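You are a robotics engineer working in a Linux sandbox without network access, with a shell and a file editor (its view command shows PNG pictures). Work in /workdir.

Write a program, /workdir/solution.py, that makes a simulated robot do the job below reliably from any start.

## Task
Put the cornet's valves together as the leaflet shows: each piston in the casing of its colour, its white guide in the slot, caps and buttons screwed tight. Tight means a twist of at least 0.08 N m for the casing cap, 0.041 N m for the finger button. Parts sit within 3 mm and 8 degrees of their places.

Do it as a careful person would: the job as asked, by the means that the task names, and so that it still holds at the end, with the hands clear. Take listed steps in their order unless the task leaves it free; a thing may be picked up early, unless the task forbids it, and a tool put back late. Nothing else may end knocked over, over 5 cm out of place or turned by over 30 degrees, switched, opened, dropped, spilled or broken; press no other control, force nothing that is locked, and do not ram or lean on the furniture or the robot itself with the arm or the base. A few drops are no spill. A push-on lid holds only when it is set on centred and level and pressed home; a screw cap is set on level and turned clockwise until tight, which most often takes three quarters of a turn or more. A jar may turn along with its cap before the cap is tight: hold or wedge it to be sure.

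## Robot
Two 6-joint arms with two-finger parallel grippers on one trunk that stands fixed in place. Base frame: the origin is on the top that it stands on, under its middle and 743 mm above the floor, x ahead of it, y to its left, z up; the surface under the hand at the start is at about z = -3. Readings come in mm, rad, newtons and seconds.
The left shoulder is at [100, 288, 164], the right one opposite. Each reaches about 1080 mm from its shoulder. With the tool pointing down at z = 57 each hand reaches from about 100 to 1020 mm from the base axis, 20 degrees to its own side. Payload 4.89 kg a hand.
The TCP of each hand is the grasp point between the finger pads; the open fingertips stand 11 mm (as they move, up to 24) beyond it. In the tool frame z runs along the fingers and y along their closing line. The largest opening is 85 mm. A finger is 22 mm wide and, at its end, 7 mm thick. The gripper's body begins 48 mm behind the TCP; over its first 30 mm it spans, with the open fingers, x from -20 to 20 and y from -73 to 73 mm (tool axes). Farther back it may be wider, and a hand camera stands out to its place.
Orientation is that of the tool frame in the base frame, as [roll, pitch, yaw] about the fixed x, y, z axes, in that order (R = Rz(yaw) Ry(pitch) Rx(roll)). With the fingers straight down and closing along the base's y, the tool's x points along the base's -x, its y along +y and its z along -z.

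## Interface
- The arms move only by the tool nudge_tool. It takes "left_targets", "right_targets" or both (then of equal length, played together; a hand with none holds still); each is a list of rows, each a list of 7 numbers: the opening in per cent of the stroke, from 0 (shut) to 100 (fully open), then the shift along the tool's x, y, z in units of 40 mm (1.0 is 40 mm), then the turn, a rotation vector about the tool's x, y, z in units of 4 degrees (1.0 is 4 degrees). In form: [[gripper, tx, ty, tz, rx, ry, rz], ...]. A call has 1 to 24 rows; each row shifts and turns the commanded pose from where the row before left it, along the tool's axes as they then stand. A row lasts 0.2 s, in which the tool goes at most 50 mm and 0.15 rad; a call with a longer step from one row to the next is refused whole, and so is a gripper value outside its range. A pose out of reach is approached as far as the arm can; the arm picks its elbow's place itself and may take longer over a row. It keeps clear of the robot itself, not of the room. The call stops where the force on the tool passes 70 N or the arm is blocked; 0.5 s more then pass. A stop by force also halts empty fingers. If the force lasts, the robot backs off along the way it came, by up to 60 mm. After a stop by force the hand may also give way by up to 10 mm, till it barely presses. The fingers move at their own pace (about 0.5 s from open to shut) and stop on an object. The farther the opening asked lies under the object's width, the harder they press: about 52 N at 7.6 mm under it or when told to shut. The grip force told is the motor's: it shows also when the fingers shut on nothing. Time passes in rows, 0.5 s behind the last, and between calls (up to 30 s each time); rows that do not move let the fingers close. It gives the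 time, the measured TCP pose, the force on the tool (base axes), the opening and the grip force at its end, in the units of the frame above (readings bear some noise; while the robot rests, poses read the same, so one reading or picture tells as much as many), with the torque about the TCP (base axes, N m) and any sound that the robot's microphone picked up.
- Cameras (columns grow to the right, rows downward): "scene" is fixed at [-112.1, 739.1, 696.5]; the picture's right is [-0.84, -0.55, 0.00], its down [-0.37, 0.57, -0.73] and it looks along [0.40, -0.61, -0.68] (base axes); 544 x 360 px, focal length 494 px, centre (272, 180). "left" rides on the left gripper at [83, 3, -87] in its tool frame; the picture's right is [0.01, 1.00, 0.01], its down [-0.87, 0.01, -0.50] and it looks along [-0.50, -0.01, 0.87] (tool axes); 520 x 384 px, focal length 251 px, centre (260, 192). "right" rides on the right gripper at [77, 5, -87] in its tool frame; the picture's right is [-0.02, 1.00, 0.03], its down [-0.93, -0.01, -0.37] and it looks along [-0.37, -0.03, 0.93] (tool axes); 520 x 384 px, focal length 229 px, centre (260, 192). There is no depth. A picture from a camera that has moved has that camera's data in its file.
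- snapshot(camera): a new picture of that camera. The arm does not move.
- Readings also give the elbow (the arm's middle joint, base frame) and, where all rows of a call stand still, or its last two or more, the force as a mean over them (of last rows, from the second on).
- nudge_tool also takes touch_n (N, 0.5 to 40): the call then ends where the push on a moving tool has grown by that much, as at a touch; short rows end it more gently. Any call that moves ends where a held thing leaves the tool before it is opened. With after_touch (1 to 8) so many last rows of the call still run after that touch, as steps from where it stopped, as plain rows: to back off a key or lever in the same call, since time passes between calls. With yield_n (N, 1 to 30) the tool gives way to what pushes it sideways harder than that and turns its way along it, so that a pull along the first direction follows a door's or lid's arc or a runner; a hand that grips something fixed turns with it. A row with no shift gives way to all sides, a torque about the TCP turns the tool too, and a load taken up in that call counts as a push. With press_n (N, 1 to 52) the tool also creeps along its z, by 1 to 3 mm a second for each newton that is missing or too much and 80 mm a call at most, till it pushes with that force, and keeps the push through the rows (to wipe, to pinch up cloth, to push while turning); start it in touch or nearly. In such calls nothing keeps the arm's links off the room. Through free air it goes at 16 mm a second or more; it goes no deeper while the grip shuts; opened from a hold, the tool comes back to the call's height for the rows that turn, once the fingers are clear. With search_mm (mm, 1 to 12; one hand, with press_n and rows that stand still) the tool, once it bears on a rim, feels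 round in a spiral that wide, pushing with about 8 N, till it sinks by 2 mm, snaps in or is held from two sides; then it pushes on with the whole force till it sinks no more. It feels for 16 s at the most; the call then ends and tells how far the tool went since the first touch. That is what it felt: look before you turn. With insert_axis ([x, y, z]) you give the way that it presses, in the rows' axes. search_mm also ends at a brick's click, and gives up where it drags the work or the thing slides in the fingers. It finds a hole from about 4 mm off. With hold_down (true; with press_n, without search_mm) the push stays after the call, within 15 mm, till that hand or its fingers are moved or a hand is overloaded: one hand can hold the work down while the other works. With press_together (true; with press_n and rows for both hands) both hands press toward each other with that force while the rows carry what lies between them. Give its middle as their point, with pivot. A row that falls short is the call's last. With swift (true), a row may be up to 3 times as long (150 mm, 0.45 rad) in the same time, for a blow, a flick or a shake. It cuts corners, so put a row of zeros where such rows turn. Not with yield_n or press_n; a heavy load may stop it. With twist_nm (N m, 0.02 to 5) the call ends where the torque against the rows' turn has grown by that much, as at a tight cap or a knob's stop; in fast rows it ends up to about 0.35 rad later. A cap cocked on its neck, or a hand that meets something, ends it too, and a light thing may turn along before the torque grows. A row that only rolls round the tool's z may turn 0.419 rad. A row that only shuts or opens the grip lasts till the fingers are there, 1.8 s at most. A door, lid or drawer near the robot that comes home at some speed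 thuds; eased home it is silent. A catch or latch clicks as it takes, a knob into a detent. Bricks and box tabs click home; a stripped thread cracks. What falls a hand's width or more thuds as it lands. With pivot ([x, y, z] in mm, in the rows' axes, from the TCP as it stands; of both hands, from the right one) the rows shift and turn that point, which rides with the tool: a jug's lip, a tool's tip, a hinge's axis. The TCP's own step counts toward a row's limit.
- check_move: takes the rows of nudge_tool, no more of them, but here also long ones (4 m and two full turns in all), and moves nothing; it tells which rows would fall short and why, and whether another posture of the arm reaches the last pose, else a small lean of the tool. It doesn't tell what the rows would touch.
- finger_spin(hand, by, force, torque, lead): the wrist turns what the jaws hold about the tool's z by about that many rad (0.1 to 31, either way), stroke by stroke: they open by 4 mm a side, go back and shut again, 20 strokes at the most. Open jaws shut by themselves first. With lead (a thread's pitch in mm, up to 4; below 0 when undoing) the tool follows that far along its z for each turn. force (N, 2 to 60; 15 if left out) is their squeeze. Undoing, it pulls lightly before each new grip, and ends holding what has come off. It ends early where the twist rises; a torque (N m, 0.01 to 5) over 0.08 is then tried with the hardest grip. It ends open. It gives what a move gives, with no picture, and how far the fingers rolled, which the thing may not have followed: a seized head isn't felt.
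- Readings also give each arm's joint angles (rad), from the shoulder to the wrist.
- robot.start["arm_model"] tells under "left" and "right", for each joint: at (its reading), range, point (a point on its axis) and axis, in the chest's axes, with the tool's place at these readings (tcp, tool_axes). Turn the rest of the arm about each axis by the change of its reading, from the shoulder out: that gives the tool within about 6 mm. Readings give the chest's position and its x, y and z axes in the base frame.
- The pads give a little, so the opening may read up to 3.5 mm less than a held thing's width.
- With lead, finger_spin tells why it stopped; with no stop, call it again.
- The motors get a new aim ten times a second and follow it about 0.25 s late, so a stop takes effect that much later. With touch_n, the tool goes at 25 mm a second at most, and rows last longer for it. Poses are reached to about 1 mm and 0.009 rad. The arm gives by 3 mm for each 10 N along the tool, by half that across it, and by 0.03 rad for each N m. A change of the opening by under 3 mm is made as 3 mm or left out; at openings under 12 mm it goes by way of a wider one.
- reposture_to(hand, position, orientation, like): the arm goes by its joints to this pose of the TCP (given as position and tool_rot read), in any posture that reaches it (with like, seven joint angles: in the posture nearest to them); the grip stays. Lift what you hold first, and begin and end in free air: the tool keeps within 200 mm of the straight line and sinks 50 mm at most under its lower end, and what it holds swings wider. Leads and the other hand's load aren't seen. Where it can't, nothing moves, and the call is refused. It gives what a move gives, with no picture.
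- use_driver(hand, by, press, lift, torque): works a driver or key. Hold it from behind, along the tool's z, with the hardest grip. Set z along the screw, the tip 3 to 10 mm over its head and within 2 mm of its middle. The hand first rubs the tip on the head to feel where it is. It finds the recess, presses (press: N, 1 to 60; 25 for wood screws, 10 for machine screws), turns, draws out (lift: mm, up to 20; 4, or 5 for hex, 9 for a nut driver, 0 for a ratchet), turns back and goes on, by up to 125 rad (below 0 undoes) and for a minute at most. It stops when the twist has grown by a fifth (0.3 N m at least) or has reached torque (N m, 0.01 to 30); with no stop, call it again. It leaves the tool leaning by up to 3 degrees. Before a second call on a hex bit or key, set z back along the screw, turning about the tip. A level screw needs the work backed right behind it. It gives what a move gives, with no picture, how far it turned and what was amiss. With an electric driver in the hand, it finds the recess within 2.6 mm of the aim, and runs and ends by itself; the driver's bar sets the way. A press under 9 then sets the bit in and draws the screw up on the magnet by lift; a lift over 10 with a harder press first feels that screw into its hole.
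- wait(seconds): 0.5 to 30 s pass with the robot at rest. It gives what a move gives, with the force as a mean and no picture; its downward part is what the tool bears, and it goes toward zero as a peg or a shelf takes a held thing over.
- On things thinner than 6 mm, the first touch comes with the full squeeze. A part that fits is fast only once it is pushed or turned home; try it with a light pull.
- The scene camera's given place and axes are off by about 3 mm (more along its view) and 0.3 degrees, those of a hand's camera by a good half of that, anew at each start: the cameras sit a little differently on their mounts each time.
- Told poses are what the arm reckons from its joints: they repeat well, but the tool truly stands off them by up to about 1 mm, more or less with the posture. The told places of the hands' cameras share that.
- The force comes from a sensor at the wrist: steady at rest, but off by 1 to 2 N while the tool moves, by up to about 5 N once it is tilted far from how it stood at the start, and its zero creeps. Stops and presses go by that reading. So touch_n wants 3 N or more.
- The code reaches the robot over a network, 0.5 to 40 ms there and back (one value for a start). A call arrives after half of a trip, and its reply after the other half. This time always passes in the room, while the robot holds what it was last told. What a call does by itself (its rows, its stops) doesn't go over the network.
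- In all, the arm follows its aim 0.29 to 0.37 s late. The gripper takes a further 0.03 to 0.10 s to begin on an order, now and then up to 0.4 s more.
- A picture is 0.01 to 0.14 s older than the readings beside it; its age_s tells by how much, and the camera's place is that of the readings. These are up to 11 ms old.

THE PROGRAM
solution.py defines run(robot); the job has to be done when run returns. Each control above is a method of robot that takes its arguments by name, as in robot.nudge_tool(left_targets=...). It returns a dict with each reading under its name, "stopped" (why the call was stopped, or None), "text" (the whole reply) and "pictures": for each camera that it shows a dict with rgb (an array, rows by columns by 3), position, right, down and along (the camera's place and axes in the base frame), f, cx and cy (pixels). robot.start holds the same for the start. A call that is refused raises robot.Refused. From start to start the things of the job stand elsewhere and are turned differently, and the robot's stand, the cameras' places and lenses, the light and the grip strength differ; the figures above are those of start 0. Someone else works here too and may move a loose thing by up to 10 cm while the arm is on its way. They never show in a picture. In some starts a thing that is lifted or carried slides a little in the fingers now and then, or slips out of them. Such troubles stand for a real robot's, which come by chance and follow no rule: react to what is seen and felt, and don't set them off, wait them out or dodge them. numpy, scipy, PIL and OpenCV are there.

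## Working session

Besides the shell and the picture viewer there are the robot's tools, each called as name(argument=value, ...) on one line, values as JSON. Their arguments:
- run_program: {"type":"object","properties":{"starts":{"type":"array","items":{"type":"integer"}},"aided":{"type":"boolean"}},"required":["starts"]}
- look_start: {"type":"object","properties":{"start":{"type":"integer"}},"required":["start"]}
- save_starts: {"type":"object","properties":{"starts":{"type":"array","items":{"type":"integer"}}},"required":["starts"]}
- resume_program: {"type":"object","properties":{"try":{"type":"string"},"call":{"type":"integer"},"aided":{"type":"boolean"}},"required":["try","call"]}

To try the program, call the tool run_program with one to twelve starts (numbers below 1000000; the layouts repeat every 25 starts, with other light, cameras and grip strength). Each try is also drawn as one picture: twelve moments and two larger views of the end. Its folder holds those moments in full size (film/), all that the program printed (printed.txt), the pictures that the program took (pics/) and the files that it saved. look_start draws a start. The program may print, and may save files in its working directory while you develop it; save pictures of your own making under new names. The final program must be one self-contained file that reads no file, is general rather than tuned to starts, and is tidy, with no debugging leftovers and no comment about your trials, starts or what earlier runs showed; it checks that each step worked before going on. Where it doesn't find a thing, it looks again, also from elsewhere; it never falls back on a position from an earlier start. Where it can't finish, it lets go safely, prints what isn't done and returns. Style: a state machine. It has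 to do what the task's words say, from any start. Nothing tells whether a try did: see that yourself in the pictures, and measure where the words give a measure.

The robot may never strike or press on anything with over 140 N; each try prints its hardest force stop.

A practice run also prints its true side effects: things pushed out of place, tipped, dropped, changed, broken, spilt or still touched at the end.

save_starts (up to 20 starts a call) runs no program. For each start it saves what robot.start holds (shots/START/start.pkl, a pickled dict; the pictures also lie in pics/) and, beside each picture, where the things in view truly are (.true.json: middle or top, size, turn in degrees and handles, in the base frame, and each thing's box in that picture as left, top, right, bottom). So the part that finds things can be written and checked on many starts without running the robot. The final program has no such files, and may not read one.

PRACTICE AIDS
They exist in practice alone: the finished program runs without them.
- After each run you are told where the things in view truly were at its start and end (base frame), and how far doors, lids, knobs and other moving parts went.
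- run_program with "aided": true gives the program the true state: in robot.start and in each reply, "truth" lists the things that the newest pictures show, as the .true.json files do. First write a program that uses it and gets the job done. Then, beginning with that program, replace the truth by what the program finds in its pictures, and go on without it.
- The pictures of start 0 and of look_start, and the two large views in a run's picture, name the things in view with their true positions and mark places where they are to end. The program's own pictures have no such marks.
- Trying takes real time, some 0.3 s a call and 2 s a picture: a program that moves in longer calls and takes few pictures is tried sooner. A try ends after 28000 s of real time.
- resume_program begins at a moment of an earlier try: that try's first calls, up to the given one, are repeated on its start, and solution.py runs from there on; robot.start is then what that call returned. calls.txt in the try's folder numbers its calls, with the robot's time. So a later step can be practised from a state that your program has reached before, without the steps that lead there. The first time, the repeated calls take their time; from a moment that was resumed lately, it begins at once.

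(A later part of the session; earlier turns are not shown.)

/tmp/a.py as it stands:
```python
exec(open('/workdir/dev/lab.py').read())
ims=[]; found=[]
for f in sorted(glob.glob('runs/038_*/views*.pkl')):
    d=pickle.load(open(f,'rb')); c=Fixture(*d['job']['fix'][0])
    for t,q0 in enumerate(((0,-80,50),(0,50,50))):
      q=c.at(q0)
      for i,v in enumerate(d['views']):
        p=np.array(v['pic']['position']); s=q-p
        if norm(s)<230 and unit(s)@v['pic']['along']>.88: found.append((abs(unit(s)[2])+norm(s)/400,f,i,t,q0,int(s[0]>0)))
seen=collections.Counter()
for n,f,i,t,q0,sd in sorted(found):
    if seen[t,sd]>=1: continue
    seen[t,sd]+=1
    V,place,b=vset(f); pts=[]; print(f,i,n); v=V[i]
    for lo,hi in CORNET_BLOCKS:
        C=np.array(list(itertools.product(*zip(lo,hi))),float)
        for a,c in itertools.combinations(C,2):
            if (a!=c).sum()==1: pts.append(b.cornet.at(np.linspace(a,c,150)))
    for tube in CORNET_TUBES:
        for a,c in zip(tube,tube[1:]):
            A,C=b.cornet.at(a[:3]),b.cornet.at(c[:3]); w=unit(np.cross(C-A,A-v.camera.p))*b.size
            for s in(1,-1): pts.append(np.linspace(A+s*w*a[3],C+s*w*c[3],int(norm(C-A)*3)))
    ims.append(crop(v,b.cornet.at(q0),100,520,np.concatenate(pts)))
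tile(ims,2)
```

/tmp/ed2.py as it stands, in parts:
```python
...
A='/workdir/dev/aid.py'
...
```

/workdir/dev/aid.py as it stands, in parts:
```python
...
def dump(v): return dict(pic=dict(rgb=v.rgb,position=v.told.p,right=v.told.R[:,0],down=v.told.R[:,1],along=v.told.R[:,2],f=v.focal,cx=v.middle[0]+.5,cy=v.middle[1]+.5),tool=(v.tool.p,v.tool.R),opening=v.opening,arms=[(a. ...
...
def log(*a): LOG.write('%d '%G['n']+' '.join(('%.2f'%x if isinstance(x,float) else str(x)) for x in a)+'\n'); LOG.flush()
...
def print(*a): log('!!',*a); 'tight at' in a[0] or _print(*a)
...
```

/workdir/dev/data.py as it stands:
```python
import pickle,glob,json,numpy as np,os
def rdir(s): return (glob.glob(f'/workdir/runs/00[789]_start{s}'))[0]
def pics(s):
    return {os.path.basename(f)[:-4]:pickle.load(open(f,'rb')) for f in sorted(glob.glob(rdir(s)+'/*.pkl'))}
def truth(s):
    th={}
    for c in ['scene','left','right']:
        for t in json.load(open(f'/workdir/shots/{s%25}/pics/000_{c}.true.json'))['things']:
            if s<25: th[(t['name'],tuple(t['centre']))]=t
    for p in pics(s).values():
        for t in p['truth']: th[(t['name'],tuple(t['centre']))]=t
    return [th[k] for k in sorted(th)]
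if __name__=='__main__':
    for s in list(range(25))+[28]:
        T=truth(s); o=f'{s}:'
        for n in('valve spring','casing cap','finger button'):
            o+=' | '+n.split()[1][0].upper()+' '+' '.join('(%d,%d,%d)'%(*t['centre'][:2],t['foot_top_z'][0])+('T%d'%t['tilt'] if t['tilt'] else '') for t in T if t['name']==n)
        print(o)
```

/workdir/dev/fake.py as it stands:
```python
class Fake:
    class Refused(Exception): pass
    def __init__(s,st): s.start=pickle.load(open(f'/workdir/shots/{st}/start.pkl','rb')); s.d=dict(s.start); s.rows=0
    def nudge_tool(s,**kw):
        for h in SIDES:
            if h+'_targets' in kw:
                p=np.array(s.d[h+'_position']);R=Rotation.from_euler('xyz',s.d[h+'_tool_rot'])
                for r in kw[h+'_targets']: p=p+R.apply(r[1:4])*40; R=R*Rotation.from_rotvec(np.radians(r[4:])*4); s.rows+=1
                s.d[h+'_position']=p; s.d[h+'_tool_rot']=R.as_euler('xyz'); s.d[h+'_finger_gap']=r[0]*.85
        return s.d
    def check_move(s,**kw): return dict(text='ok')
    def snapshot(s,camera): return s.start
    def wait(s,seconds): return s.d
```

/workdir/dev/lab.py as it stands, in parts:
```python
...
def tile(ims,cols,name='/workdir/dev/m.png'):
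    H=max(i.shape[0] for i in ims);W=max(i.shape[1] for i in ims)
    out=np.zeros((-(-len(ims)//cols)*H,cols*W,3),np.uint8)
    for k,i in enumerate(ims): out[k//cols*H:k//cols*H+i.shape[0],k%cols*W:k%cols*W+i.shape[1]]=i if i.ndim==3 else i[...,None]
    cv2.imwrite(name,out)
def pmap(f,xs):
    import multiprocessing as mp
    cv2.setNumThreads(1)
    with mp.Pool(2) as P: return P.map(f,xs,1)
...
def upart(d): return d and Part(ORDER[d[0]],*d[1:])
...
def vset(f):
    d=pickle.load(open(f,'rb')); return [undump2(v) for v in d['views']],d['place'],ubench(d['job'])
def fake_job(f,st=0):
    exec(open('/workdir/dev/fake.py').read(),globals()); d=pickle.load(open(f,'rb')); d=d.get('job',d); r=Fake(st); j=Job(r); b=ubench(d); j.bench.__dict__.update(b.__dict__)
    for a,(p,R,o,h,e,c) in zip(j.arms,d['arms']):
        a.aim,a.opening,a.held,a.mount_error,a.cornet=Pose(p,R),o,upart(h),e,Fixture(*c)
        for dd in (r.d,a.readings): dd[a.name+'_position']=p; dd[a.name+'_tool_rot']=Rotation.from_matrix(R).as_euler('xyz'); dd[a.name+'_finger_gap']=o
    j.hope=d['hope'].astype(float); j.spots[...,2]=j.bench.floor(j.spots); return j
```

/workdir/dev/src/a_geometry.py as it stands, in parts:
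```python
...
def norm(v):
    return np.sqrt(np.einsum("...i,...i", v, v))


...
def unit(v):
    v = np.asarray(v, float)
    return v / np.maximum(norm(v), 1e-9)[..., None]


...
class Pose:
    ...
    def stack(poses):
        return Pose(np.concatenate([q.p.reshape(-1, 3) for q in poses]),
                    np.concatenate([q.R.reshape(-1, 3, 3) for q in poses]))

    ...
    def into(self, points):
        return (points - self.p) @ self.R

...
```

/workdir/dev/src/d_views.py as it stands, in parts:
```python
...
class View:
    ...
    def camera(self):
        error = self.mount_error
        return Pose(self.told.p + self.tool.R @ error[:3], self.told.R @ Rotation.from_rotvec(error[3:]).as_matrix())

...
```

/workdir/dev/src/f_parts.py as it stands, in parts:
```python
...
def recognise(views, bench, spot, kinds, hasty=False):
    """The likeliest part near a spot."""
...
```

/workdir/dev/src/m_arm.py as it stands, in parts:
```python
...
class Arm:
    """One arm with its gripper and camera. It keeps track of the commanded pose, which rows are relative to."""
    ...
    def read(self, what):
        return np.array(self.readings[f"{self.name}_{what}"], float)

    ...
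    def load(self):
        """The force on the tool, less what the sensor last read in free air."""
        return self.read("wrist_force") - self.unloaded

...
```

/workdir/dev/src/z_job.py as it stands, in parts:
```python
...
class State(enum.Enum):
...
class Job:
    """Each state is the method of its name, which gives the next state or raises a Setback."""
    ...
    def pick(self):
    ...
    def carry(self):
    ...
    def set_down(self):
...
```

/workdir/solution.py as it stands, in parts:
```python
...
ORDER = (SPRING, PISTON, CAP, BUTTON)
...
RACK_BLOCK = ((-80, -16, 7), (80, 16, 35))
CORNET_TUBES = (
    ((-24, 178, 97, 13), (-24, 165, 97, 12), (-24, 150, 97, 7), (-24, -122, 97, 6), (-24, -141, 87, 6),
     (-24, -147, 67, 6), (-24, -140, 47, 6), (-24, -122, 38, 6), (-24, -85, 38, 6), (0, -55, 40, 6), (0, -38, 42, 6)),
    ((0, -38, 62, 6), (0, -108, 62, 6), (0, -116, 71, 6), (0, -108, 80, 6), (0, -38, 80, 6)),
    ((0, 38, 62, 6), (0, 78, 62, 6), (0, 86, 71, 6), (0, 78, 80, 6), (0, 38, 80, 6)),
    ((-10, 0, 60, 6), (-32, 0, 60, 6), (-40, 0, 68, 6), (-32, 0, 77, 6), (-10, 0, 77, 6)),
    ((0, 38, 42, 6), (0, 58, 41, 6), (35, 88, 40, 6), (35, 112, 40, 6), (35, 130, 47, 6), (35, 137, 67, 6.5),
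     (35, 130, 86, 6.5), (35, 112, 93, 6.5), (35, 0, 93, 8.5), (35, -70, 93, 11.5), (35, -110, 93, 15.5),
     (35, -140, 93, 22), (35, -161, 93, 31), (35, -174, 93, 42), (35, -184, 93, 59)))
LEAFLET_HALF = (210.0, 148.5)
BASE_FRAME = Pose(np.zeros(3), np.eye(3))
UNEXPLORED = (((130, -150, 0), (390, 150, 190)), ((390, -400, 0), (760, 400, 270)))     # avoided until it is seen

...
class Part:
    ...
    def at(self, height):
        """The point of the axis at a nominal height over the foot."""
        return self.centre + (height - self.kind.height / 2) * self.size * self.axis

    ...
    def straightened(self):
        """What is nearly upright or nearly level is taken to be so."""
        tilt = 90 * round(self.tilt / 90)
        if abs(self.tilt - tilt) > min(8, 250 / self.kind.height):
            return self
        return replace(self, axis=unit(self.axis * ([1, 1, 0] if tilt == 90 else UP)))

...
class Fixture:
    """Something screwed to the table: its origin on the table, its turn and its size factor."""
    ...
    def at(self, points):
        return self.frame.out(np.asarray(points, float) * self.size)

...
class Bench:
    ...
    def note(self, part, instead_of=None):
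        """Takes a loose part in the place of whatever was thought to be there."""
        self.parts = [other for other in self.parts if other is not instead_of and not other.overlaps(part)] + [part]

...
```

View /workdir/dev/m.png

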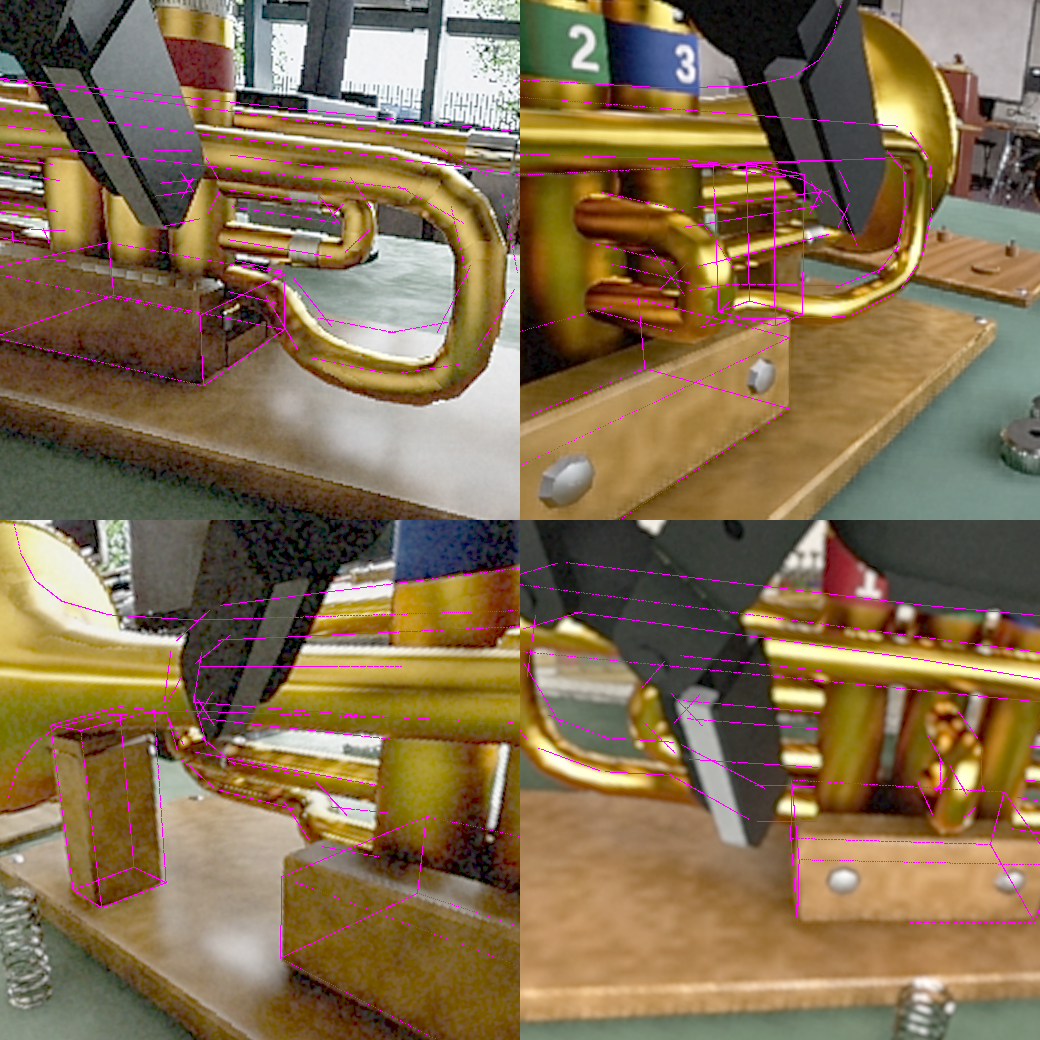

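```bash
cd /workdir && sed -n 1,75p dev/src/d_views.py && cat > dev/carve.py <<'E'
exec(open('/workdir/dev/lab.py').read())
X,Y,Z=np.arange(-56,58,2.),np.arange(-160,156,2.),np.arange(14,112,2.)
P=np.stack(np.meshgrid(X,Y,Z,indexing='ij'),-1).reshape(-1,3).astype(np.float32)
found=[]
for f in sorted(glob.glob('runs/03[58]_*/views*.pkl')):
    d=pickle.load(open(f,'rb')); c=Fixture(*d['job']['fix'][0])
    for i,v in enumerate(d['views']):
        p=np.array(v['pic']['position'])
        for q0 in((0,-90,50),(0,0,50),(0,90,50)):
            s=c.at(q0)-p
            if norm(s)<300 and unit(s)@v['pic']['along']>.75: found.append((f,i)); break
print(len(found))
def work(part):
    S=np.zeros(len(P),np.float32); N=S.copy()
    for f,i in found[part::2][:450]:
        V,_,b=vset(f); v=V[i]; rgb=cv2.GaussianBlur(v.rgb,(0,0),.8).astype(np.float32)+6; r,g,bl=rgb.transpose(2,0,1)
        m=((bl/g<.58)&(r>g*.95)).astype(np.float32); ok=((rgb.max(-1)>70)|(m>0)).astype(np.float32)
        q=v.camera.into(b.cornet.at(P)); uv=np.rint(q[:,:2]/np.maximum(q[:,2:],1)*v.focal+v.middle).astype(int); I=(uv>=0).all(1)&(uv[:,0]<520)&(uv[:,1]<384)
        w=ok[uv[I,1],uv[I,0]]; S[I]+=m[uv[I,1],uv[I,0]]*w; N[I]+=w
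    return S,N
R=pmap(work,[0,1]); np.save('/tmp/vol.npy',(sum(r[0] for r in R)/(sum(r[1] for r in R)+1)).reshape(len(X),len(Y),len(Z)))
E
time OMP_NUM_THREADS=1 python3 dev/carve.py
cat > dev/carve2.py <<'E'
exec(open('/workdir/dev/lab.py').read())
X,Y,Z=np.arange(-56,58,2.),np.arange(-160,156,2.),np.arange(14,112,2.); A=np.load('/tmp/vol.npy'); print(np.percentile(A,[50,90,97,99.5]))
lo,hi=np.percentile(A,[60,99.7]); K=3.2
def show(M,ax,ay,ia,ib,sel):
    im=cv2.resize((np.clip((M-lo)/(hi-lo),0,1)*255).astype(np.uint8),None,fx=2*K,fy=2*K,interpolation=cv2.INTER_CUBIC); im=cv2.cvtColor(im,cv2.COLOR_GRAY2BGR)
    uv=lambda a,b:(int((a-ax[0]+1)*K),int((b-ay[0]+1)*K))
    for a in range(-160,160,20): cv2.line(im,uv(a,-200),uv(a,200),(0,90,0))
    for a in range(-160,160,20): cv2.line(im,uv(-200,a),uv(200,a),(0,90,0))
    for t in CORNET_TUBES:
        for a,b in zip(t,t[1:]):
            if sel(a) or sel(b): cv2.line(im,uv(a[ia],a[ib]),uv(b[ia],b[ib]),(255,0,255))
    return im[::-1]
ims=[show(A[(X>=a)&(X<b)].max(0).T,Y,Z,1,2,lambda p:a<=p[0]<b) for a,b in((-56,-12),(-12,14),(14,60))]+[show(A[:,:,Z<50].max(2),Y,X,1,0,lambda p:p[2]<50)]
tile(ims,1)
E
OMP_NUM_THREADS=1 python3 dev/carve2.py
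```

```text
# ---------------------------------------------------------------------------------------- pictures

class View:
    """A picture of a hand camera. Its mount error is shared by all pictures of that camera."""

    def __init__(self, picture, tool, opening, mount_error, arms):
        self.rgb = np.ascontiguousarray(picture["rgb"], np.uint8)
        self.told = Pose(np.array(picture["position"], float), np.array([picture[key] for key in ("right", "down", "along")]).T)
        self.focal, self.middle = picture["f"], np.array([picture["cx"], picture["cy"]]) - 0.5
        self.tool, self.opening, self.mount_error, self.arms = tool, opening, mount_error, arms
        logs = np.log(self.rgb.astype(np.float32) + 12)
        self.shade = logs.mean(-1)
        self.tint = logs @ np.array([[0.707, 0.408], [-0.707, 0.408], [0, -0.816]], np.float32)

    def sharp_edges(self):
        colour = np.dstack([self.shade, 0.8 * blur(self.tint, 1)])
        tensor = edge_tensor(colour - 0.5 * blur(colour, 3), 0.6)
        strength = tensor[..., :1] + tensor[..., 2:]
        scale = strength ** 2 + (0.025 + 2.2 * np.percentile(strength[:200], 30)) ** 2
        uu, uv, vv = np.moveaxis(blur(tensor * strength / scale, 2), -1, 0)
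        tensor *= strength / (scale + 0.5 * blur(strength, 3)[..., None] ** 2)
        channels = np.dstack([tensor, uu + vv - np.hypot(uu - vv, 2 * uv), np.ones_like(uu)])
        return np.float16(channels * self.clear_of()[..., None])

    @functools.lru_cache(12)
    def edges(self, smear):
        """For each pixel: its edge as a tensor of strength 0 to 1, how tangled the edges round it are, and 1 if it is free."""
        return blur(self.sharp_edges, smear) if smear else np.float32(self.sharp_edges)

    @property
    def camera(self):
        error = self.mount_error
        return Pose(self.told.p + self.tool.R @ error[:3], self.told.R @ Rotation.from_rotvec(error[3:]).as_matrix())

    def project(self, points):
        local = self.camera.into(points)
        return local[..., :2] / np.maximum(local[..., 2:], 1e-3) * self.focal + self.middle

    def sample(self, image, points):
        """The image's values where these points appear; 0 outside it."""
        return read_pixels(image, self.project(points))

    def read_edges(self, edges, points, ways):
        """At each point: the strength of the edge along its way, that of any edge, and the map's other channels."""
        camera = self.camera
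        x, y, z = np.moveaxis(camera.into(points), -1, 0).astype(np.float32)
        a, b, c = np.moveaxis(ways @ camera.R, -1, 0).astype(np.float32)
        u, v = a * z - x * c, b * z - y * c
        pixels = np.stack([x, y], -1) * (self.focal / np.maximum(z, 1))[..., None] + np.float32(self.middle)
        uu, uv, vv, *others = np.moveaxis(read_pixels(edges, pixels), -1, 0)
        return (uu * v * v - 2 * uv * u * v + vv * u * u) / (u * u + v * v + 1e-6), uu + vv, *others

    def covered(self, hulls, grow):
        """The pixels that convex things cover."""
        mask, camera = np.zeros(self.rgb.shape[:2], np.uint8), self.camera
        for hull in hulls:
            local = camera.into(hull)
            front, back = local[local[:, 2] > 8], local[local[:, 2] <= 8, None]
            if len(front):
                cut = front + (back - front) * (front[:, 2:] - 8) / (front[:, 2:] - back[..., 2:])
                local = np.r_[front, cut.reshape(-1, 3)]
                outline = cv2.convexHull(np.rint(local[:, :2] / local[:, 2:] * self.focal + self.middle).astype(np.int32))
                cv2.fillConvexPoly(mask, outline, 1)
        return cv2.dilate(mask, disc(grow)) > 0

    def clear_of(self, solids=(), grow=2):
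        """1 where neither the robot nor one of the solids is in the picture."""
        corners = np.array(list(itertools.product((-0.8, 0.8), repeat=3)))
        hand = [self.tool.out((piece[:, None, :3] + piece[:, None, 3:] * corners).reshape(-1, 3))
                for piece in finger_pieces(self.opening) + [HAND_BODY[:3]]]
        robot = self.covered(hand + [link.hull for link in self.arms], 5)
        return (~robot & ~self.covered([solid.hull for solid in solids], grow)).astype(np.float32)
301
[0.7  0.92 0.96 0.98]
real	0m11.595s
user	0m20.097s
sys	0m1.047s
```

View /workdir/dev/m.png

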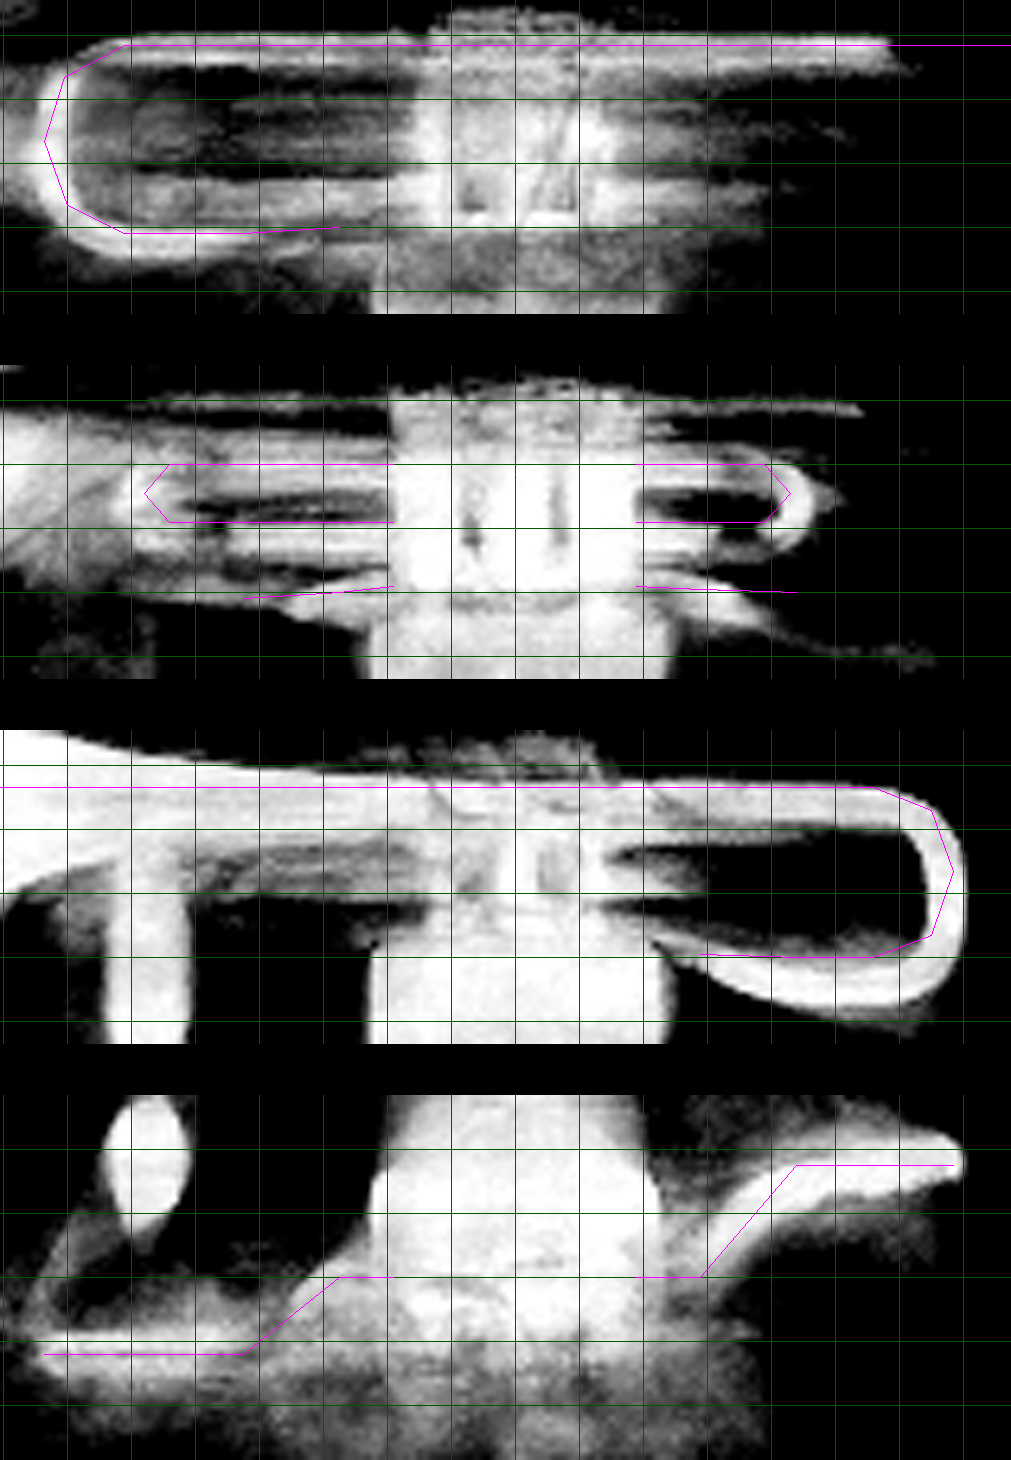

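```bash
cd /workdir && python3 - <<'E'
import re
f='dev/src/c_bench.py'; s=open(f).read()
a=s.index('CORNET_TUBES = ('); b=s.index('LEAFLET_HALF =')
s=s[:a]+'''CORNET_TUBES = (
    ((-24, 178, 96, 13), (-24, 165, 96, 12), (-24, 150, 96, 7), (-23, -122, 96, 6), (-23, -139, 88, 6),
     (-23, -145, 73, 6), (-23, -145, 56, 6), (-23, -138, 41, 6), (-23, -122, 35, 6), (-22, -88, 35, 6),
     (-10, -66, 38, 6), (0, -50, 43, 6), (0, -38, 44, 6)),
    ((0, -38, 57, 6), (0, -111, 57, 6), (0, -119, 67, 6), (0, -111, 77, 6), (0, -38, 77, 6)),
    ((0, 38, 57, 6), (0, 81, 57, 6), (0, 89, 67, 6), (0, 81, 77, 6), (0, 38, 77, 6)),
    ((-10, 0, 57, 6), (-33, 0, 57, 6), (-41, 0, 67, 6), (-33, 0, 77, 6), (-10, 0, 77, 6)),
    ((0, 38, 44, 6), (4, 52, 41, 6), (20, 70, 35, 6), (31, 92, 33, 6), (35, 114, 33, 6.5), (35, 130, 39, 6.5),
     (35, 135, 52, 6.5), (35, 135, 70, 6.5), (35, 129, 84, 6.5), (35, 114, 89, 6.5), (35, 0, 89, 8.5),
     (35, -70, 90, 11.5), (35, -110, 90, 15.5), (35, -140, 90, 22), (35, -161, 90, 31), (35, -174, 90, 43),
     (35, -184, 91, 61)))
'''+s[b:]
open(f,'w').write(s)
E
sed -i 's/,100,520,/,115,480,/' /tmp/a.py; OMP_NUM_THREADS=1 python3 /tmp/a.py
```

```text
runs/038_start49/views1208.pkl 0 0.7835263587801338
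runs/038_start40/views0506.pkl 2 0.837979886029347
runs/038_start42/views0181.pkl 2 0.8654085435445686
runs/038_start36/views0151.pkl 0 0.9665452651898718
```

View /workdir/dev/m.png

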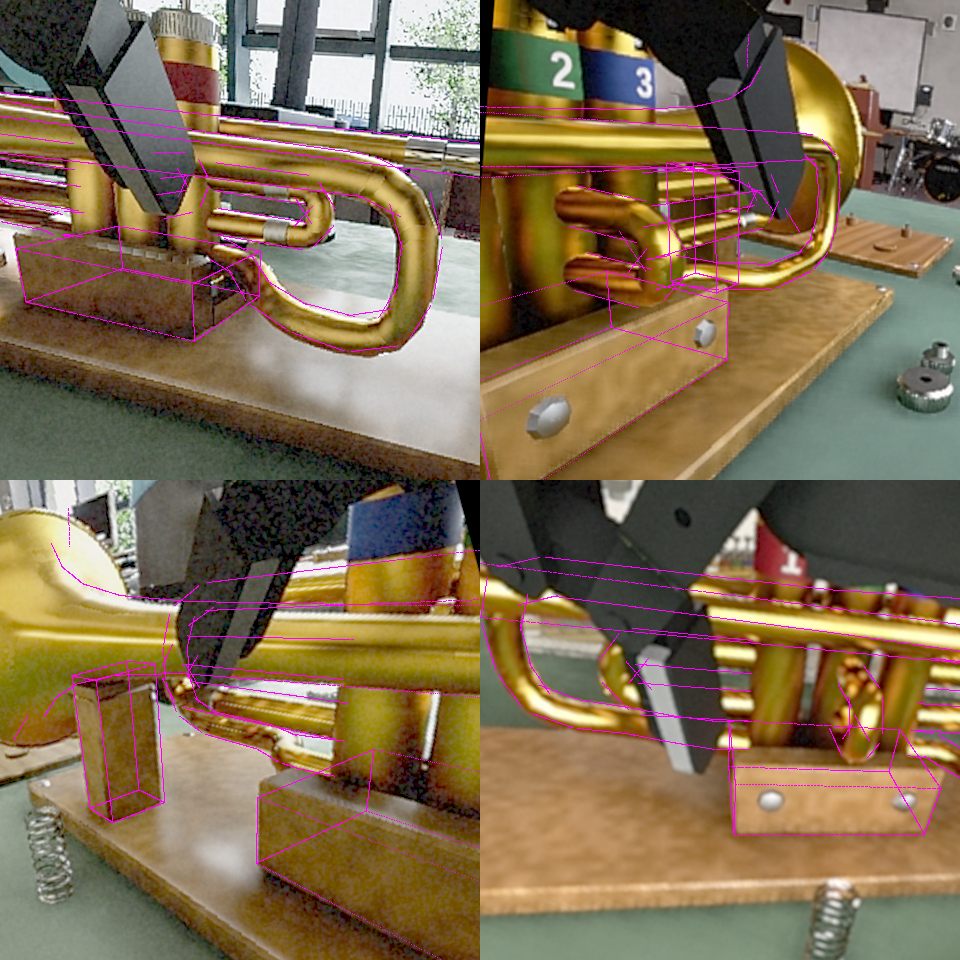

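```bash
cd /workdir; cat dev/t_plan.py | cut -c1-250; for s in 25 36 40 42 49; do echo == $s; grep -B7 -m1 "no room" runs/038_start$s/log.txt | grep "views\|rec\|piston\|close" | cut -c1-130; done; grep -c . runs/038_start46/log.txt; grep "SEARCH\|CHOOSE\|SET_D\|!!" runs/038_start46/log.txt | cut -c1-100
```

```text
exec(open('dev/lab.py').read()); exec(open('dev/fake.py').read())
def one(s):
    b=rec_bench(s); r=Fake(0); rd=dict(r.start); L,R=[Arm(r,rd,b,n) for n in SIDES]; L.other,R.other=R,L; L.cornet=R.cornet=b.cornet
    for a in (L,R): a.aim=arm_shape(a.side,parked(.3))[0]
    b.valves=[Valve(y,c) for y,c in zip(CASING_PLACES,HUES)]; o='%d:'%s
    for kind in ORDER:
        for i,p in enumerate([p for p in b.parts if p.kind is kind]):
            v=[v for v in b.valves if v.colour==p.colour][0] if kind is PISTON else b.valves[i]; t0=time.time()
            g=next(grasps((L,R) if p.centre[1]>0 else (R,L),p,v),None)
            if g is None: o+=' %s!!NONE%s'%(kind.name[0],p.centre)
            else:
                a,vi=g; h=p.seen_from(vi.pose); so=b.solids(p); d=any(fittings(a,h,v,so))
                o+=' %s%s%s'%(kind.name[0],a.name[0].upper(),'' if h.tilt>179 and d and p.tilt<1 and norm(h.centre-holds(kind,b.size)[0].centre)<.1 else '[T%d lean%d pitch%d pinch%s%s]'%(p.tilt,180.5-h.tilt,angle_between(vi.pose.R[:,2],-UP)+.5,(h.at(
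            if time.time()-t0>3: o+='(%ds)'%(time.time()-t0)
            b.parts.remove(p); v.parts.append(Part(kind,b.size,v.at(b.cornet,kind.seat+kind.height/2)))
    print(o)
pmap(one,[int(x) for x in sys.argv[1:]] or list(range(25)))
== 25
248   views right 4 [213.2 410.1  77.3] | true blue piston [ -1.2  -2.1 -16.3] T0 Y-77.0
259   piston piston[211.6 408.7  60.5] T0 s29 blue g-165 | true blue piston [ 0.4 -0.7  0.5] T0 Y-77.0
265   close True 4.80 4.97 57.6 [0.8 0.1 0.9]
267 !! Setback: there is no room to set the piston down.
== 36
738   views left 4 [  62.5 -291.4    5.2] | true finger button [0.5 0.4 0.8] T0 Y62.0
738   rec button[  63.  -291.3    5. ] T0 s21 | true finger button [0.  0.3 1. ] T0 Y62.0
744   close True 17.60 18.02 17.6 [0.3 1.2 0.5]
== 40
863   views right 4 [ 147.3 -148.6   -3.2] | true finger button [-0.3  0.6  0.2] T180 Y170.0
863   rec button[ 147.3 -148.2   -3. ] T177 s39 | true finger button [-0.3  0.2 -0. ] T180 Y170.0
869   close True 15.60 15.71 16.8 [ 1.7 -0.4 -2.2]
== 42
873   views left 4 [197.7  58.2  21.2] | true finger button [-1.7 -1.2 -1.2] T0 Y146.0
873   rec button[195.6  56.3  19.9] T0 s44 | true finger button [0.4 0.7 0.1] T0 Y146.0
879   close True 17.90 17.99 29.9 [-1.2 -1.   1.1]
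== 49
212   rec spring[212.3 400.8   0.5] T92 s16 | true valve spring [-0.3  1.2 -0.5] T90 Y173.0
233   views right 4 [213.6 402.8   0.4] | true valve spring [-1.6 -0.8 -0.4] T90 Y173.0
233   rec spring[212.4 401.7  -0.6] T89 s25 | true valve spring [-0.4  0.3  0.6] T90 Y173.0
244   close True 14.00 14.70 17.2 [0.3 0.9 0.3]
303
130 CHOOSE spring red spring[381.9  58.2  11.9] T2 s40
163 CHOOSE spring blue spring[224.6 370.9  12.3] T0 s36
195 CHOOSE spring green spring[200.  325.3  18.6] T0 s36
228 CHOOSE piston red piston[209.1 292.3  51.5] T0 s999
271 CHOOSE piston blue piston[264.5 294.2  51.5] T0 s999
313 !! Setback: the piston's guide was not seen.
314 CHOOSE piston blue piston[319.9 296.1  51.5] T0 s999
354 CHOOSE piston green piston[265.1 292.6  52.6] T0 s29
394 !! Setback: the piston has slid in the fingers.
420 CHOOSE cap red cap[ 125.7 -287.7   -2.5] T0 s67
500 !! The red valve's cap is tight at 0.29 N m.
507 CHOOSE cap blue cap[330.3  35.7  -1. ] T5 s66
598 !! The blue valve's cap is tight at 0.22 N m.
605 CHOOSE cap green cap[ 444.8 -263.7   -2.5] T0 s59
758 !! The green valve's cap is tight at 0.19 N m.
765 CHOOSE button red button[ 346.1 -388.4   -0.3] T2 s49
842 !! The red valve's button is tight at 0.12 N m.
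849 CHOOSE button blue button[ 256.1 -399.9   -0.5] T0 s44
943 !! The blue valve's button is tight at 0.18 N m.
950 CHOOSE button green button[ 256.  -206.9    0.9] T178 s9
982 !! Setback: the button is not where it was seen.
983 CHOOSE button green button[ 255.4 -207.4    0.3] T180 s20
1004 CHOOSE button green button[ 208.6 -217.3    0.7] T179 s17
1004 SEARCH right t1904 cpu149 mem442
1023 CHOOSE button green button[ 208.6 -217.3    0.7] T179 s17
1023 SEARCH right t1944 cpu155 mem442
1041 CHOOSE button green button[ 208.6 -217.3    0.7] T179 s17
1041 SEARCH right t1979 cpu161 mem442
1064 CHOOSE button green button[ 208.6 -217.3    0.7] T179 s17
1064 SEARCH right t2024 cpu166 mem442
1081 CHOOSE button green button[ 208.6 -217.3    0.7] T179 s17
1081 SEARCH right t2051 cpu171 mem442
1102 CHOOSE button green button[ 208.6 -217.3    0.7] T179 s17
1102 SEARCH right t2096 cpu176 mem442
1124 CHOOSE button green button[ 208.6 -217.3    0.7] T179 s17
1124 SEARCH right t2139 cpu181 mem442
1141 CHOOSE button green button[ 208.6 -217.3    0.7] T179 s17
1141 SEARCH right t2158 cpu185 mem442
1160 CHOOSE button green button[ 208.6 -217.3    0.7] T179 s17
1160 SEARCH right t2188 cpu191 mem442
1179 CHOOSE button green button[ 208.6 -217.3    0.7] T179 s17
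1179 SEARCH right t2226 cpu197 mem442
1197 CHOOSE button green button[ 208.6 -217.3    0.7] T179 s17
1197 SEARCH right t2259 cpu203 mem442
1215 CHOOSE button green button[ 208.6 -217.3    0.7] T179 s17
1215 SEARCH right t2289 cpu208 mem442
1233 CHOOSE button green button[ 208.6 -217.3    0.7] T179 s17
1233 SEARCH right t2326 cpu213 mem442
1251 CHOOSE button green button[ 208.6 -217.3    0.7] T179 s17
1251 SEARCH right t2363 cpu219 mem442
1265 CHOOSE button green button[ 208.6 -217.3    0.7] T179 s17
1265 SEARCH right t2385 cpu226 mem442
1282 CHOOSE button green button[ 208.6 -217.3    0.7] T179 s17
1282 SEARCH right t2416 cpu230 mem442
1301 CHOOSE button green button[ 208.6 -217.3    0.7] T179 s17
1301 SEARCH right t2446 cpu235 mem442
1322 CHOOSE button green button[ 208.6 -217.3    0.7] T179 s17
1322 SEARCH right t2485 cpu240 mem442
1340 CHOOSE button green button[ 208.6 -217.3    0.7] T179 s17
1366 SET_DOWN right t2600 cpu279 mem442
1371 CHOOSE button green button[ 500.5 -219.1    5.6] T100 s26
1398 SET_DOWN right t2678 cpu292 mem442
1404 CHOOSE button green button[ 500.7 -220.     4.3] T0 s27
1487 !! The green valve's button is tight at 0.14 N m.
1494 CHOOSE button red button[ 504.7 -226.4    0.5] T54 s32
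1497 !! The valves are put together.
```

```bash
cd /workdir && cat > dev/t_route.py <<'E'
exec(open('dev/lab.py').read()); import re
Arm.grips=lambda a,p:True; Job.check_piston_in_hand=lambda j:None
cases=[]
for d in sorted(glob.glob('runs/'+sys.argv[1])):
    for l in open(d+'/log.txt'):
        w=l.split()
        if len(w)<2: continue
        if w[1]=='CHOOSE': kind,col=w[2:4]
        if w[1]=='views': n=int(w[0])
        if w[1]=='piston': g=int(w[0])
        if w[1]=='PICK': cases.append((d,n,kind,col,g if kind=='piston' else 0))
if len(sys.argv)>2: cases=[c for c in cases if str(c[1]) in sys.argv[2:]]
ST=[]; _d=dijkstra; _r=Arm.route
def dijkstra(*a,**k): ST[-1][0]+=1; return _d(*a,**k)
def route(a,g):
    ST.append([0,'']); r=_r(a,g); ST[-1][1]='X' if r is None else '/%d'%len(r); return r
Arm.route=route
def one(c):
    d,n,kind,col,g=c; f='%s/views%04d.pkl'%(d,n); j=fake_job(f); b=j.bench; cf='/tmp/part_%s_%d.pkl'%(d[5:],n)
    if g: p=upart(pickle.load(open('%s/guide%04d.pkl'%(d,g),'rb'))['part']); col=p.colour
    else:
        if not os.path.exists(cf):
            V,place,_=vset(f); p=recognise(V,b,place,[k for k in ORDER if k.name==kind]).straightened(); pickle.dump((ORDER.index(p.kind),p.size,p.centre,p.axis),open(cf,'wb'))
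        p=upart(pickle.load(open(cf,'rb')))
    b.note(p); j.part,j.kind,j.valve=p,p.kind,[v for v in b.valves if v.colour==col][0]; del ST[:]; t0=time.time(); o=''
    try:
        j.pick(); ST.append(['|','']); s=j.carry()
        if s is State.SET_DOWN: ST.append(['|SD','']); j.set_down()
    except Setback as e: o=' !!!! '+str(e)
    S=' '.join('%s%s'%tuple(x) for x in ST)
    if o or 'X' in S or 'SD' in S or time.time()-t0>6 or len(sys.argv)>2: print(d[5:],n,kind,'T%d'%p.tilt,j.arm.name[0],S[:150],'%ds'%(time.time()-t0),o)
pmap(one,cases); print(len(cases),'cases')
E
OMP_NUM_THREADS=1 python3 dev/t_route.py '038_*' 248 738 863 873 233 300 1229
```

```text
038_start36 248 piston T0 r 2/29 | 1/9 0s 
038_start25 248 piston T0 r 2/28 | 1/11 0s 
038_start40 863 button T180 r 22/42 | |SD 150X 150X 150X 150X 150X 150X 150X 150X 150X 150X 150X 150X 26s  !!!! there is no room to set the button down
038_start36 738 button T0 l 131/36 | |SD 150X 150X 150X 150X 150X 150X 150X 150X 150X 150X 150X 150X 150X 150X 150X 150X 150X 150X 150X 150X 150X 150X 150X 150X 31s  !!!! there is no room to set the button down
038_start46 248 piston T0 r 1/20 1/24 | 1/10 0s 
038_start49 233 spring T90 r 2/7 | |SD 150X 150X 150X 150X 150X 149/37 23s 
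038_start42 873 button T0 r 2/17 5/24 | |SD 150X 150X 150X 150X 150X 150X 150X 150X 150X 150X 150X 150X 150X 150X 150X 150X 150X 150X 150X 150X 150X 150X 150X 150X 43s  !!!! there is no room to set the button down
038_start53 300 piston T0 r 3/15 | 1/10 0s 
038_start49 1229 button T0 r  40s  !!!! no hand gets at the button
9 cases
```

```bash
cd /workdir && grep -n "^ *30[6-9]\b" runs/038_start53/calls.txt | cut -c1-400; awk '$1>=300 && $1<=312' runs/038_start53/raw.txt | cut -c1-200; awk '$1>=262 && $1<=300' runs/038_start25/raw.txt | cut -c1-130;  sed -n '/^267/,/^330/p' runs/038_start25/log.txt | grep -v "RECOVER\|no room" | cut -c1-150 | tail -32
```

```text
306:306 505.7 s nudge_tool
307:307 509.4 s nudge_tool
308:308 509.4 s check_move
309:309 526.8 s nudge_tool
301 {'right_targets': 3} [267.5, 366.0, 142.1] [-3.141, 0.694, -1.309] [-1.0, 0.7, -0.6] [-0.04, -0.1, -0.07] 13.3 None
303 {'right_targets': 15} [258.9, 393.3, 193.3] [3.14, 0.002, -2.878] [0.4, 0.0, -0.3] [-0.02, 0.04, 0.01] 13.3 None
304 {'right_targets': 24, 'touch_n': 4.0} [258.8, 393.3, 122.1] [3.14, 0.0, -2.878] [0.2, -0.1, 0.1] [0.0, 0.03, 0.01] 13.3 None
305 {'right_targets': 6, 'touch_n': 3.6} [258.8, 393.3, 104.4] [3.14, 0.0, -2.878] [0.3, 0.3, 0.0] [-0.05, 0.04, 0.0] 13.3 None
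306 {'right_targets': 3} [258.8, 393.3, 104.5] [3.14, 0.0, -2.878] [0.7, 0.3, 0.3] [-0.07, 0.09, 0.01] 4.9 None
307 {'right_targets': 15} [258.4, 393.1, 193.7] [3.14, 0.0, -2.878] [-0.1, 0.2, -1.8] [-0.03, -0.01, -0.02] 4.9 None
309 {'right_targets': 1} [258.5, 393.1, 200.9] [3.14, 0.0, -2.878] [0.4, 0.0, -1.8] [-0.02, 0.05, -0.01] 4.9 None
311 {'right_targets': 1} [258.4, 393.3, 207.5] [3.14, 0.0, -2.878] [0.0, -0.2, -1.5] [0.03, 0.01, -0.01] 4.9 None
262 {'right_targets': 13} [211.2, 408.9, 197.1] [-3.142, 0.0, -0.783] [0.2, 0.1, 0.6] [0.0, 0.03, 0.01] 12.4 None
263 {'right_targets': 24, 'touch_n': 4.0} [211.0, 408.9, 127.8] [-3.142, 0.0, -0.783] [0.5, 0.0, 1.0] [0.02, 0.07, 0.01] 12.4 None
264 {'right_targets': 7, 'touch_n': 3.61} [211.2, 408.8, 107.3] [-3.14, 0.0, -0.783] [0.5, 0.2, 0.8] [-0.03, 0.08, 0.01] 12.4 None
265 {'right_targets': 3} [211.1, 408.8, 107.1] [-3.14, 0.0, -0.783] [0.8, 0.1, 0.9] [-0.02, 0.12, 0.01] 4.8 None
266 {'right_targets': 16} [211.1, 408.8, 196.1] [-3.14, 0.0, -0.783] [0.6, 0.0, 0.0] [0.02, 0.07, 0.0] 4.8 None
268 {'right_targets': 1} [211.0, 408.7, 203.0] [-3.14, 0.0, -0.783] [0.7, -0.2, -0.2] [0.04, 0.12, 0.0] 4.8 None
270 {'right_targets': 1} [210.8, 409.1, 210.2] [-3.142, 0.0, -0.783] [0.6, 0.3, -0.4] [-0.04, 0.08, 0.0] 4.8 None
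272 {'right_targets': 1} [211.0, 409.0, 217.1] [-3.14, 0.0, -0.783] [0.7, -0.3, -0.1] [0.05, 0.1, -0.01] 4.8 None
274 {'right_targets': 1} [211.4, 409.2, 224.1] [-3.14, 0.0, -0.783] [0.6, 0.1, -0.2] [-0.01, 0.07, 0.0] 4.8 None
276 {'right_targets': 1} [211.0, 409.0, 231.4] [-3.14, 0.0, -0.783] [0.6, -0.1, -0.2] [0.02, 0.09, 0.0] 4.8 None
278 {'right_targets': 1} [211.3, 409.2, 238.3] [-3.14, 0.0, -0.783] [0.6, -0.1, -0.3] [0.01, 0.08, -0.01] 4.8 None
280 {'right_targets': 1} [211.2, 409.2, 245.0] [-3.14, 0.0, -0.783] [0.7, 0.4, -0.4] [-0.04, 0.08, -0.01] 4.8 None
282 {'right_targets': 1} [211.2, 409.2, 252.1] [-3.14, 0.0, -0.783] [0.4, -0.1, 0.0] [0.04, 0.05, -0.01] 4.8 None
285 {'right_targets': 24} [576.4, -141.5, 332.2] [3.044, -0.115, -1.811] [0.1, -0.2, -0.1] [0.04, 0.0, 0.0] 4.8 None
286 {'right_targets': 8} [498.6, -260.0, 140.0] [3.14, -0.001, -2.361] [0.4, -0.1, 0.1] [0.03, 0.07, 0.02] 4.8 None
289 {'right_targets': 23, 'touch_n': 3.0} [498.9, -260.0, 96.3] [3.14, 0.0, -2.359] [0.5, 0.3, 1.0] [-0.03, 0.05, 0.0] 4.8 stopped
290 {'right_targets': 3} [498.9, -260.0, 96.2] [3.14, 0.0, -2.359] [0.7, 0.2, 0.5] [-0.02, 0.08, 0.01] 18.9 None
291 {'right_targets': 8} [499.8, -260.1, 139.4] [-3.141, 0.0, -2.351] [0.3, 0.0, 0.4] [0.0, 0.04, 0.0] 18.9 None
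293 {'right_targets': 17} [277.3, -212.5, 586.3] [-3.138, 0.0, -2.834] [0.8, 0.1, 0.5] [0.0, 0.13, -0.01] 18.9 None
295 {'left_targets': 24} [288.6, 179.3, 454.4] [2.936, -0.032, -2.941] [0.6, 0.4, 1.6] [-0.11, 0.07, 0.03] 11.5 None
296 {'left_targets': 24} [339.4, 261.8, 315.1] [2.789, 0.208, -2.095] [-0.3, -0.5, 1.5] [-0.01, -0.07, -0.03] 11.5 None
297 {'left_targets': 24} [316.0, 356.1, 185.6] [2.919, 0.569, -1.271] [0.0, -0.2, 1.1] [-0.04, -0.03, -0.02] 11.5 None
298 {'left_targets': 12} [278.2, 396.4, 128.9] [3.135, 0.698, -0.787] [0.3, 0.1, 1.1] [-0.07, -0.03, 0.01] 11.5 None
299 {'left_targets': 3} [278.2, 396.4, 128.8] [-3.141, 0.697, -0.782] [0.2, -0.4, 1.2] [-0.03, -0.03, -0.01] 84.9 None
1054 CARRY right t2346 cpu356 mem445
1054 SET_DOWN right t2346 cpu357 mem445
1055 CARRY right t2359 cpu368 mem445
1055 SET_DOWN right t2359 cpu369 mem445
1056 CARRY right t2372 cpu379 mem445
1056 SET_DOWN right t2372 cpu380 mem445
1057 CARRY right t2384 cpu390 mem445
1057 SET_DOWN right t2384 cpu392 mem445
1058 CARRY right t2395 cpu401 mem445
1058 SET_DOWN right t2395 cpu402 mem445
1059 CARRY right t2406 cpu412 mem445
1059 SET_DOWN right t2406 cpu413 mem445
1060 CARRY right t2418 cpu422 mem445
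1060 SET_DOWN right t2418 cpu423 mem445
1061 CARRY right t2430 cpu433 mem445
1061 SET_DOWN right t2430 cpu434 mem445
1062 CARRY right t2441 cpu443 mem445
1062 SET_DOWN right t2441 cpu444 mem445
1063 CARRY right t2453 cpu454 mem445
1065 INSERT right t2458 cpu454 mem445
1067   sinks True to 22.30 at 22.2 [0. 0.] 0.00 [ 0.  -0.7  2.9]
1071   on stem True
1071 TIGHTEN right t2467 cpu454 mem445
1071   range 40
1119 !! The green valve's button is tight at 0.14 N m.
1119   tw 20/8 10/1 0/1 0/1 10/1 0/1 -10/1 20/1 0/1 -10/1 50/1 10*/1
1119 RELEASE right t2584 cpu455 mem445
1121 CHECK right t2587 cpu455 mem445
1125    proud -2.32 False [-0.6 -1.7  8. ] 0.00
1126 CHOOSE button red button[ 501.4 -260.3    4.6] T0 s40
1126 FINISH right t2596 cpu455 mem445
1129 !! The valves are put together.
```

```bash
cd /workdir && sed -n 1,45p dev/src/b_robot_model.py
```

```text
# ------------------------------------------------------------------------------------- robot model

SIDES = {"left": 1, "right": -1}
UPPER_ARM, FOREARM, WRIST_ASIDE, WRIST_LINK, TOOL_LENGTH = 425.0, 392.0, 134.0, 100.0, 242.0
JOINT_LOW = np.array([-2.9, -1.6, 0.3, -1.1, 0.35, -3.0])
JOINT_HIGH = np.array([2.9, 1.9, 2.82, 4.7, 2.8, 3.0])
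JOINT_STEP = math.radians(0.1)
FULL_OPENING = 85.0
PAD_HALF_WIDTH = 11.0
MAST = (np.array([0.0, 0.0, 70.0]), np.array([-175.0, 0.0, 860.0]), 22)
CAMERA_PLACE = np.array([80.0, 3.0, -87.0])


def arm_base(side):
    return np.array([60.0, 420.0 * side, 164.0])


def joint_angles(side, tool):
    """Inverse kinematics with the elbow up; NaN where a pose is out of reach."""
    z, x = tool.R[..., 2], tool.R[..., 0]
    wrist = tool.p - TOOL_LENGTH * z - arm_base(side)
    with np.errstate(invalid="ignore"):
        swing = bearing(wrist) + side * np.degrees(np.arcsin(WRIST_ASIDE / norm(wrist[..., :2])))
        ahead = heading(swing)
        inward = -side * np.cross(UP, ahead)
        link = unit(side * np.cross(inward, z))
        reach = wrist - WRIST_LINK * link
        a, c = dot(reach, ahead), reach[..., 2]
        elbow = np.arccos((a * a + c * c - UPPER_ARM ** 2 - FOREARM ** 2) / (2 * UPPER_ARM * FOREARM))
    shoulder = np.arctan2(a, c) - np.arctan2(FOREARM * np.sin(elbow), UPPER_ARM + FOREARM * np.cos(elbow))
    bend = shoulder + elbow - np.arctan2(-link[..., 2], dot(link, ahead))
    roll = -side * np.arctan2(dot(np.cross(-link, x), z), dot(-link, x))
    return np.stack([-side * np.radians(swing), shoulder, elbow, bend, np.arccos(np.clip(dot(z, inward), -1, 1)), roll], -1)


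def arm_shape(side, joints):
    """Forward kinematics: the tool's pose, and the links as (start, end, radius) from the base out."""
    swing, shoulder, elbow, bend, tip, roll = np.moveaxis(joints[..., None], -2, 0)
    ahead = heading(np.degrees(-side * swing[..., 0]))
    inward = -side * np.cross(UP, ahead)
    base = arm_base(side) + 0 * ahead
    knee = base + UPPER_ARM * (np.sin(shoulder) * ahead + np.cos(shoulder) * UP)
    cuff = knee + FOREARM * (np.sin(shoulder + elbow) * ahead + np.cos(shoulder + elbow) * UP)
```

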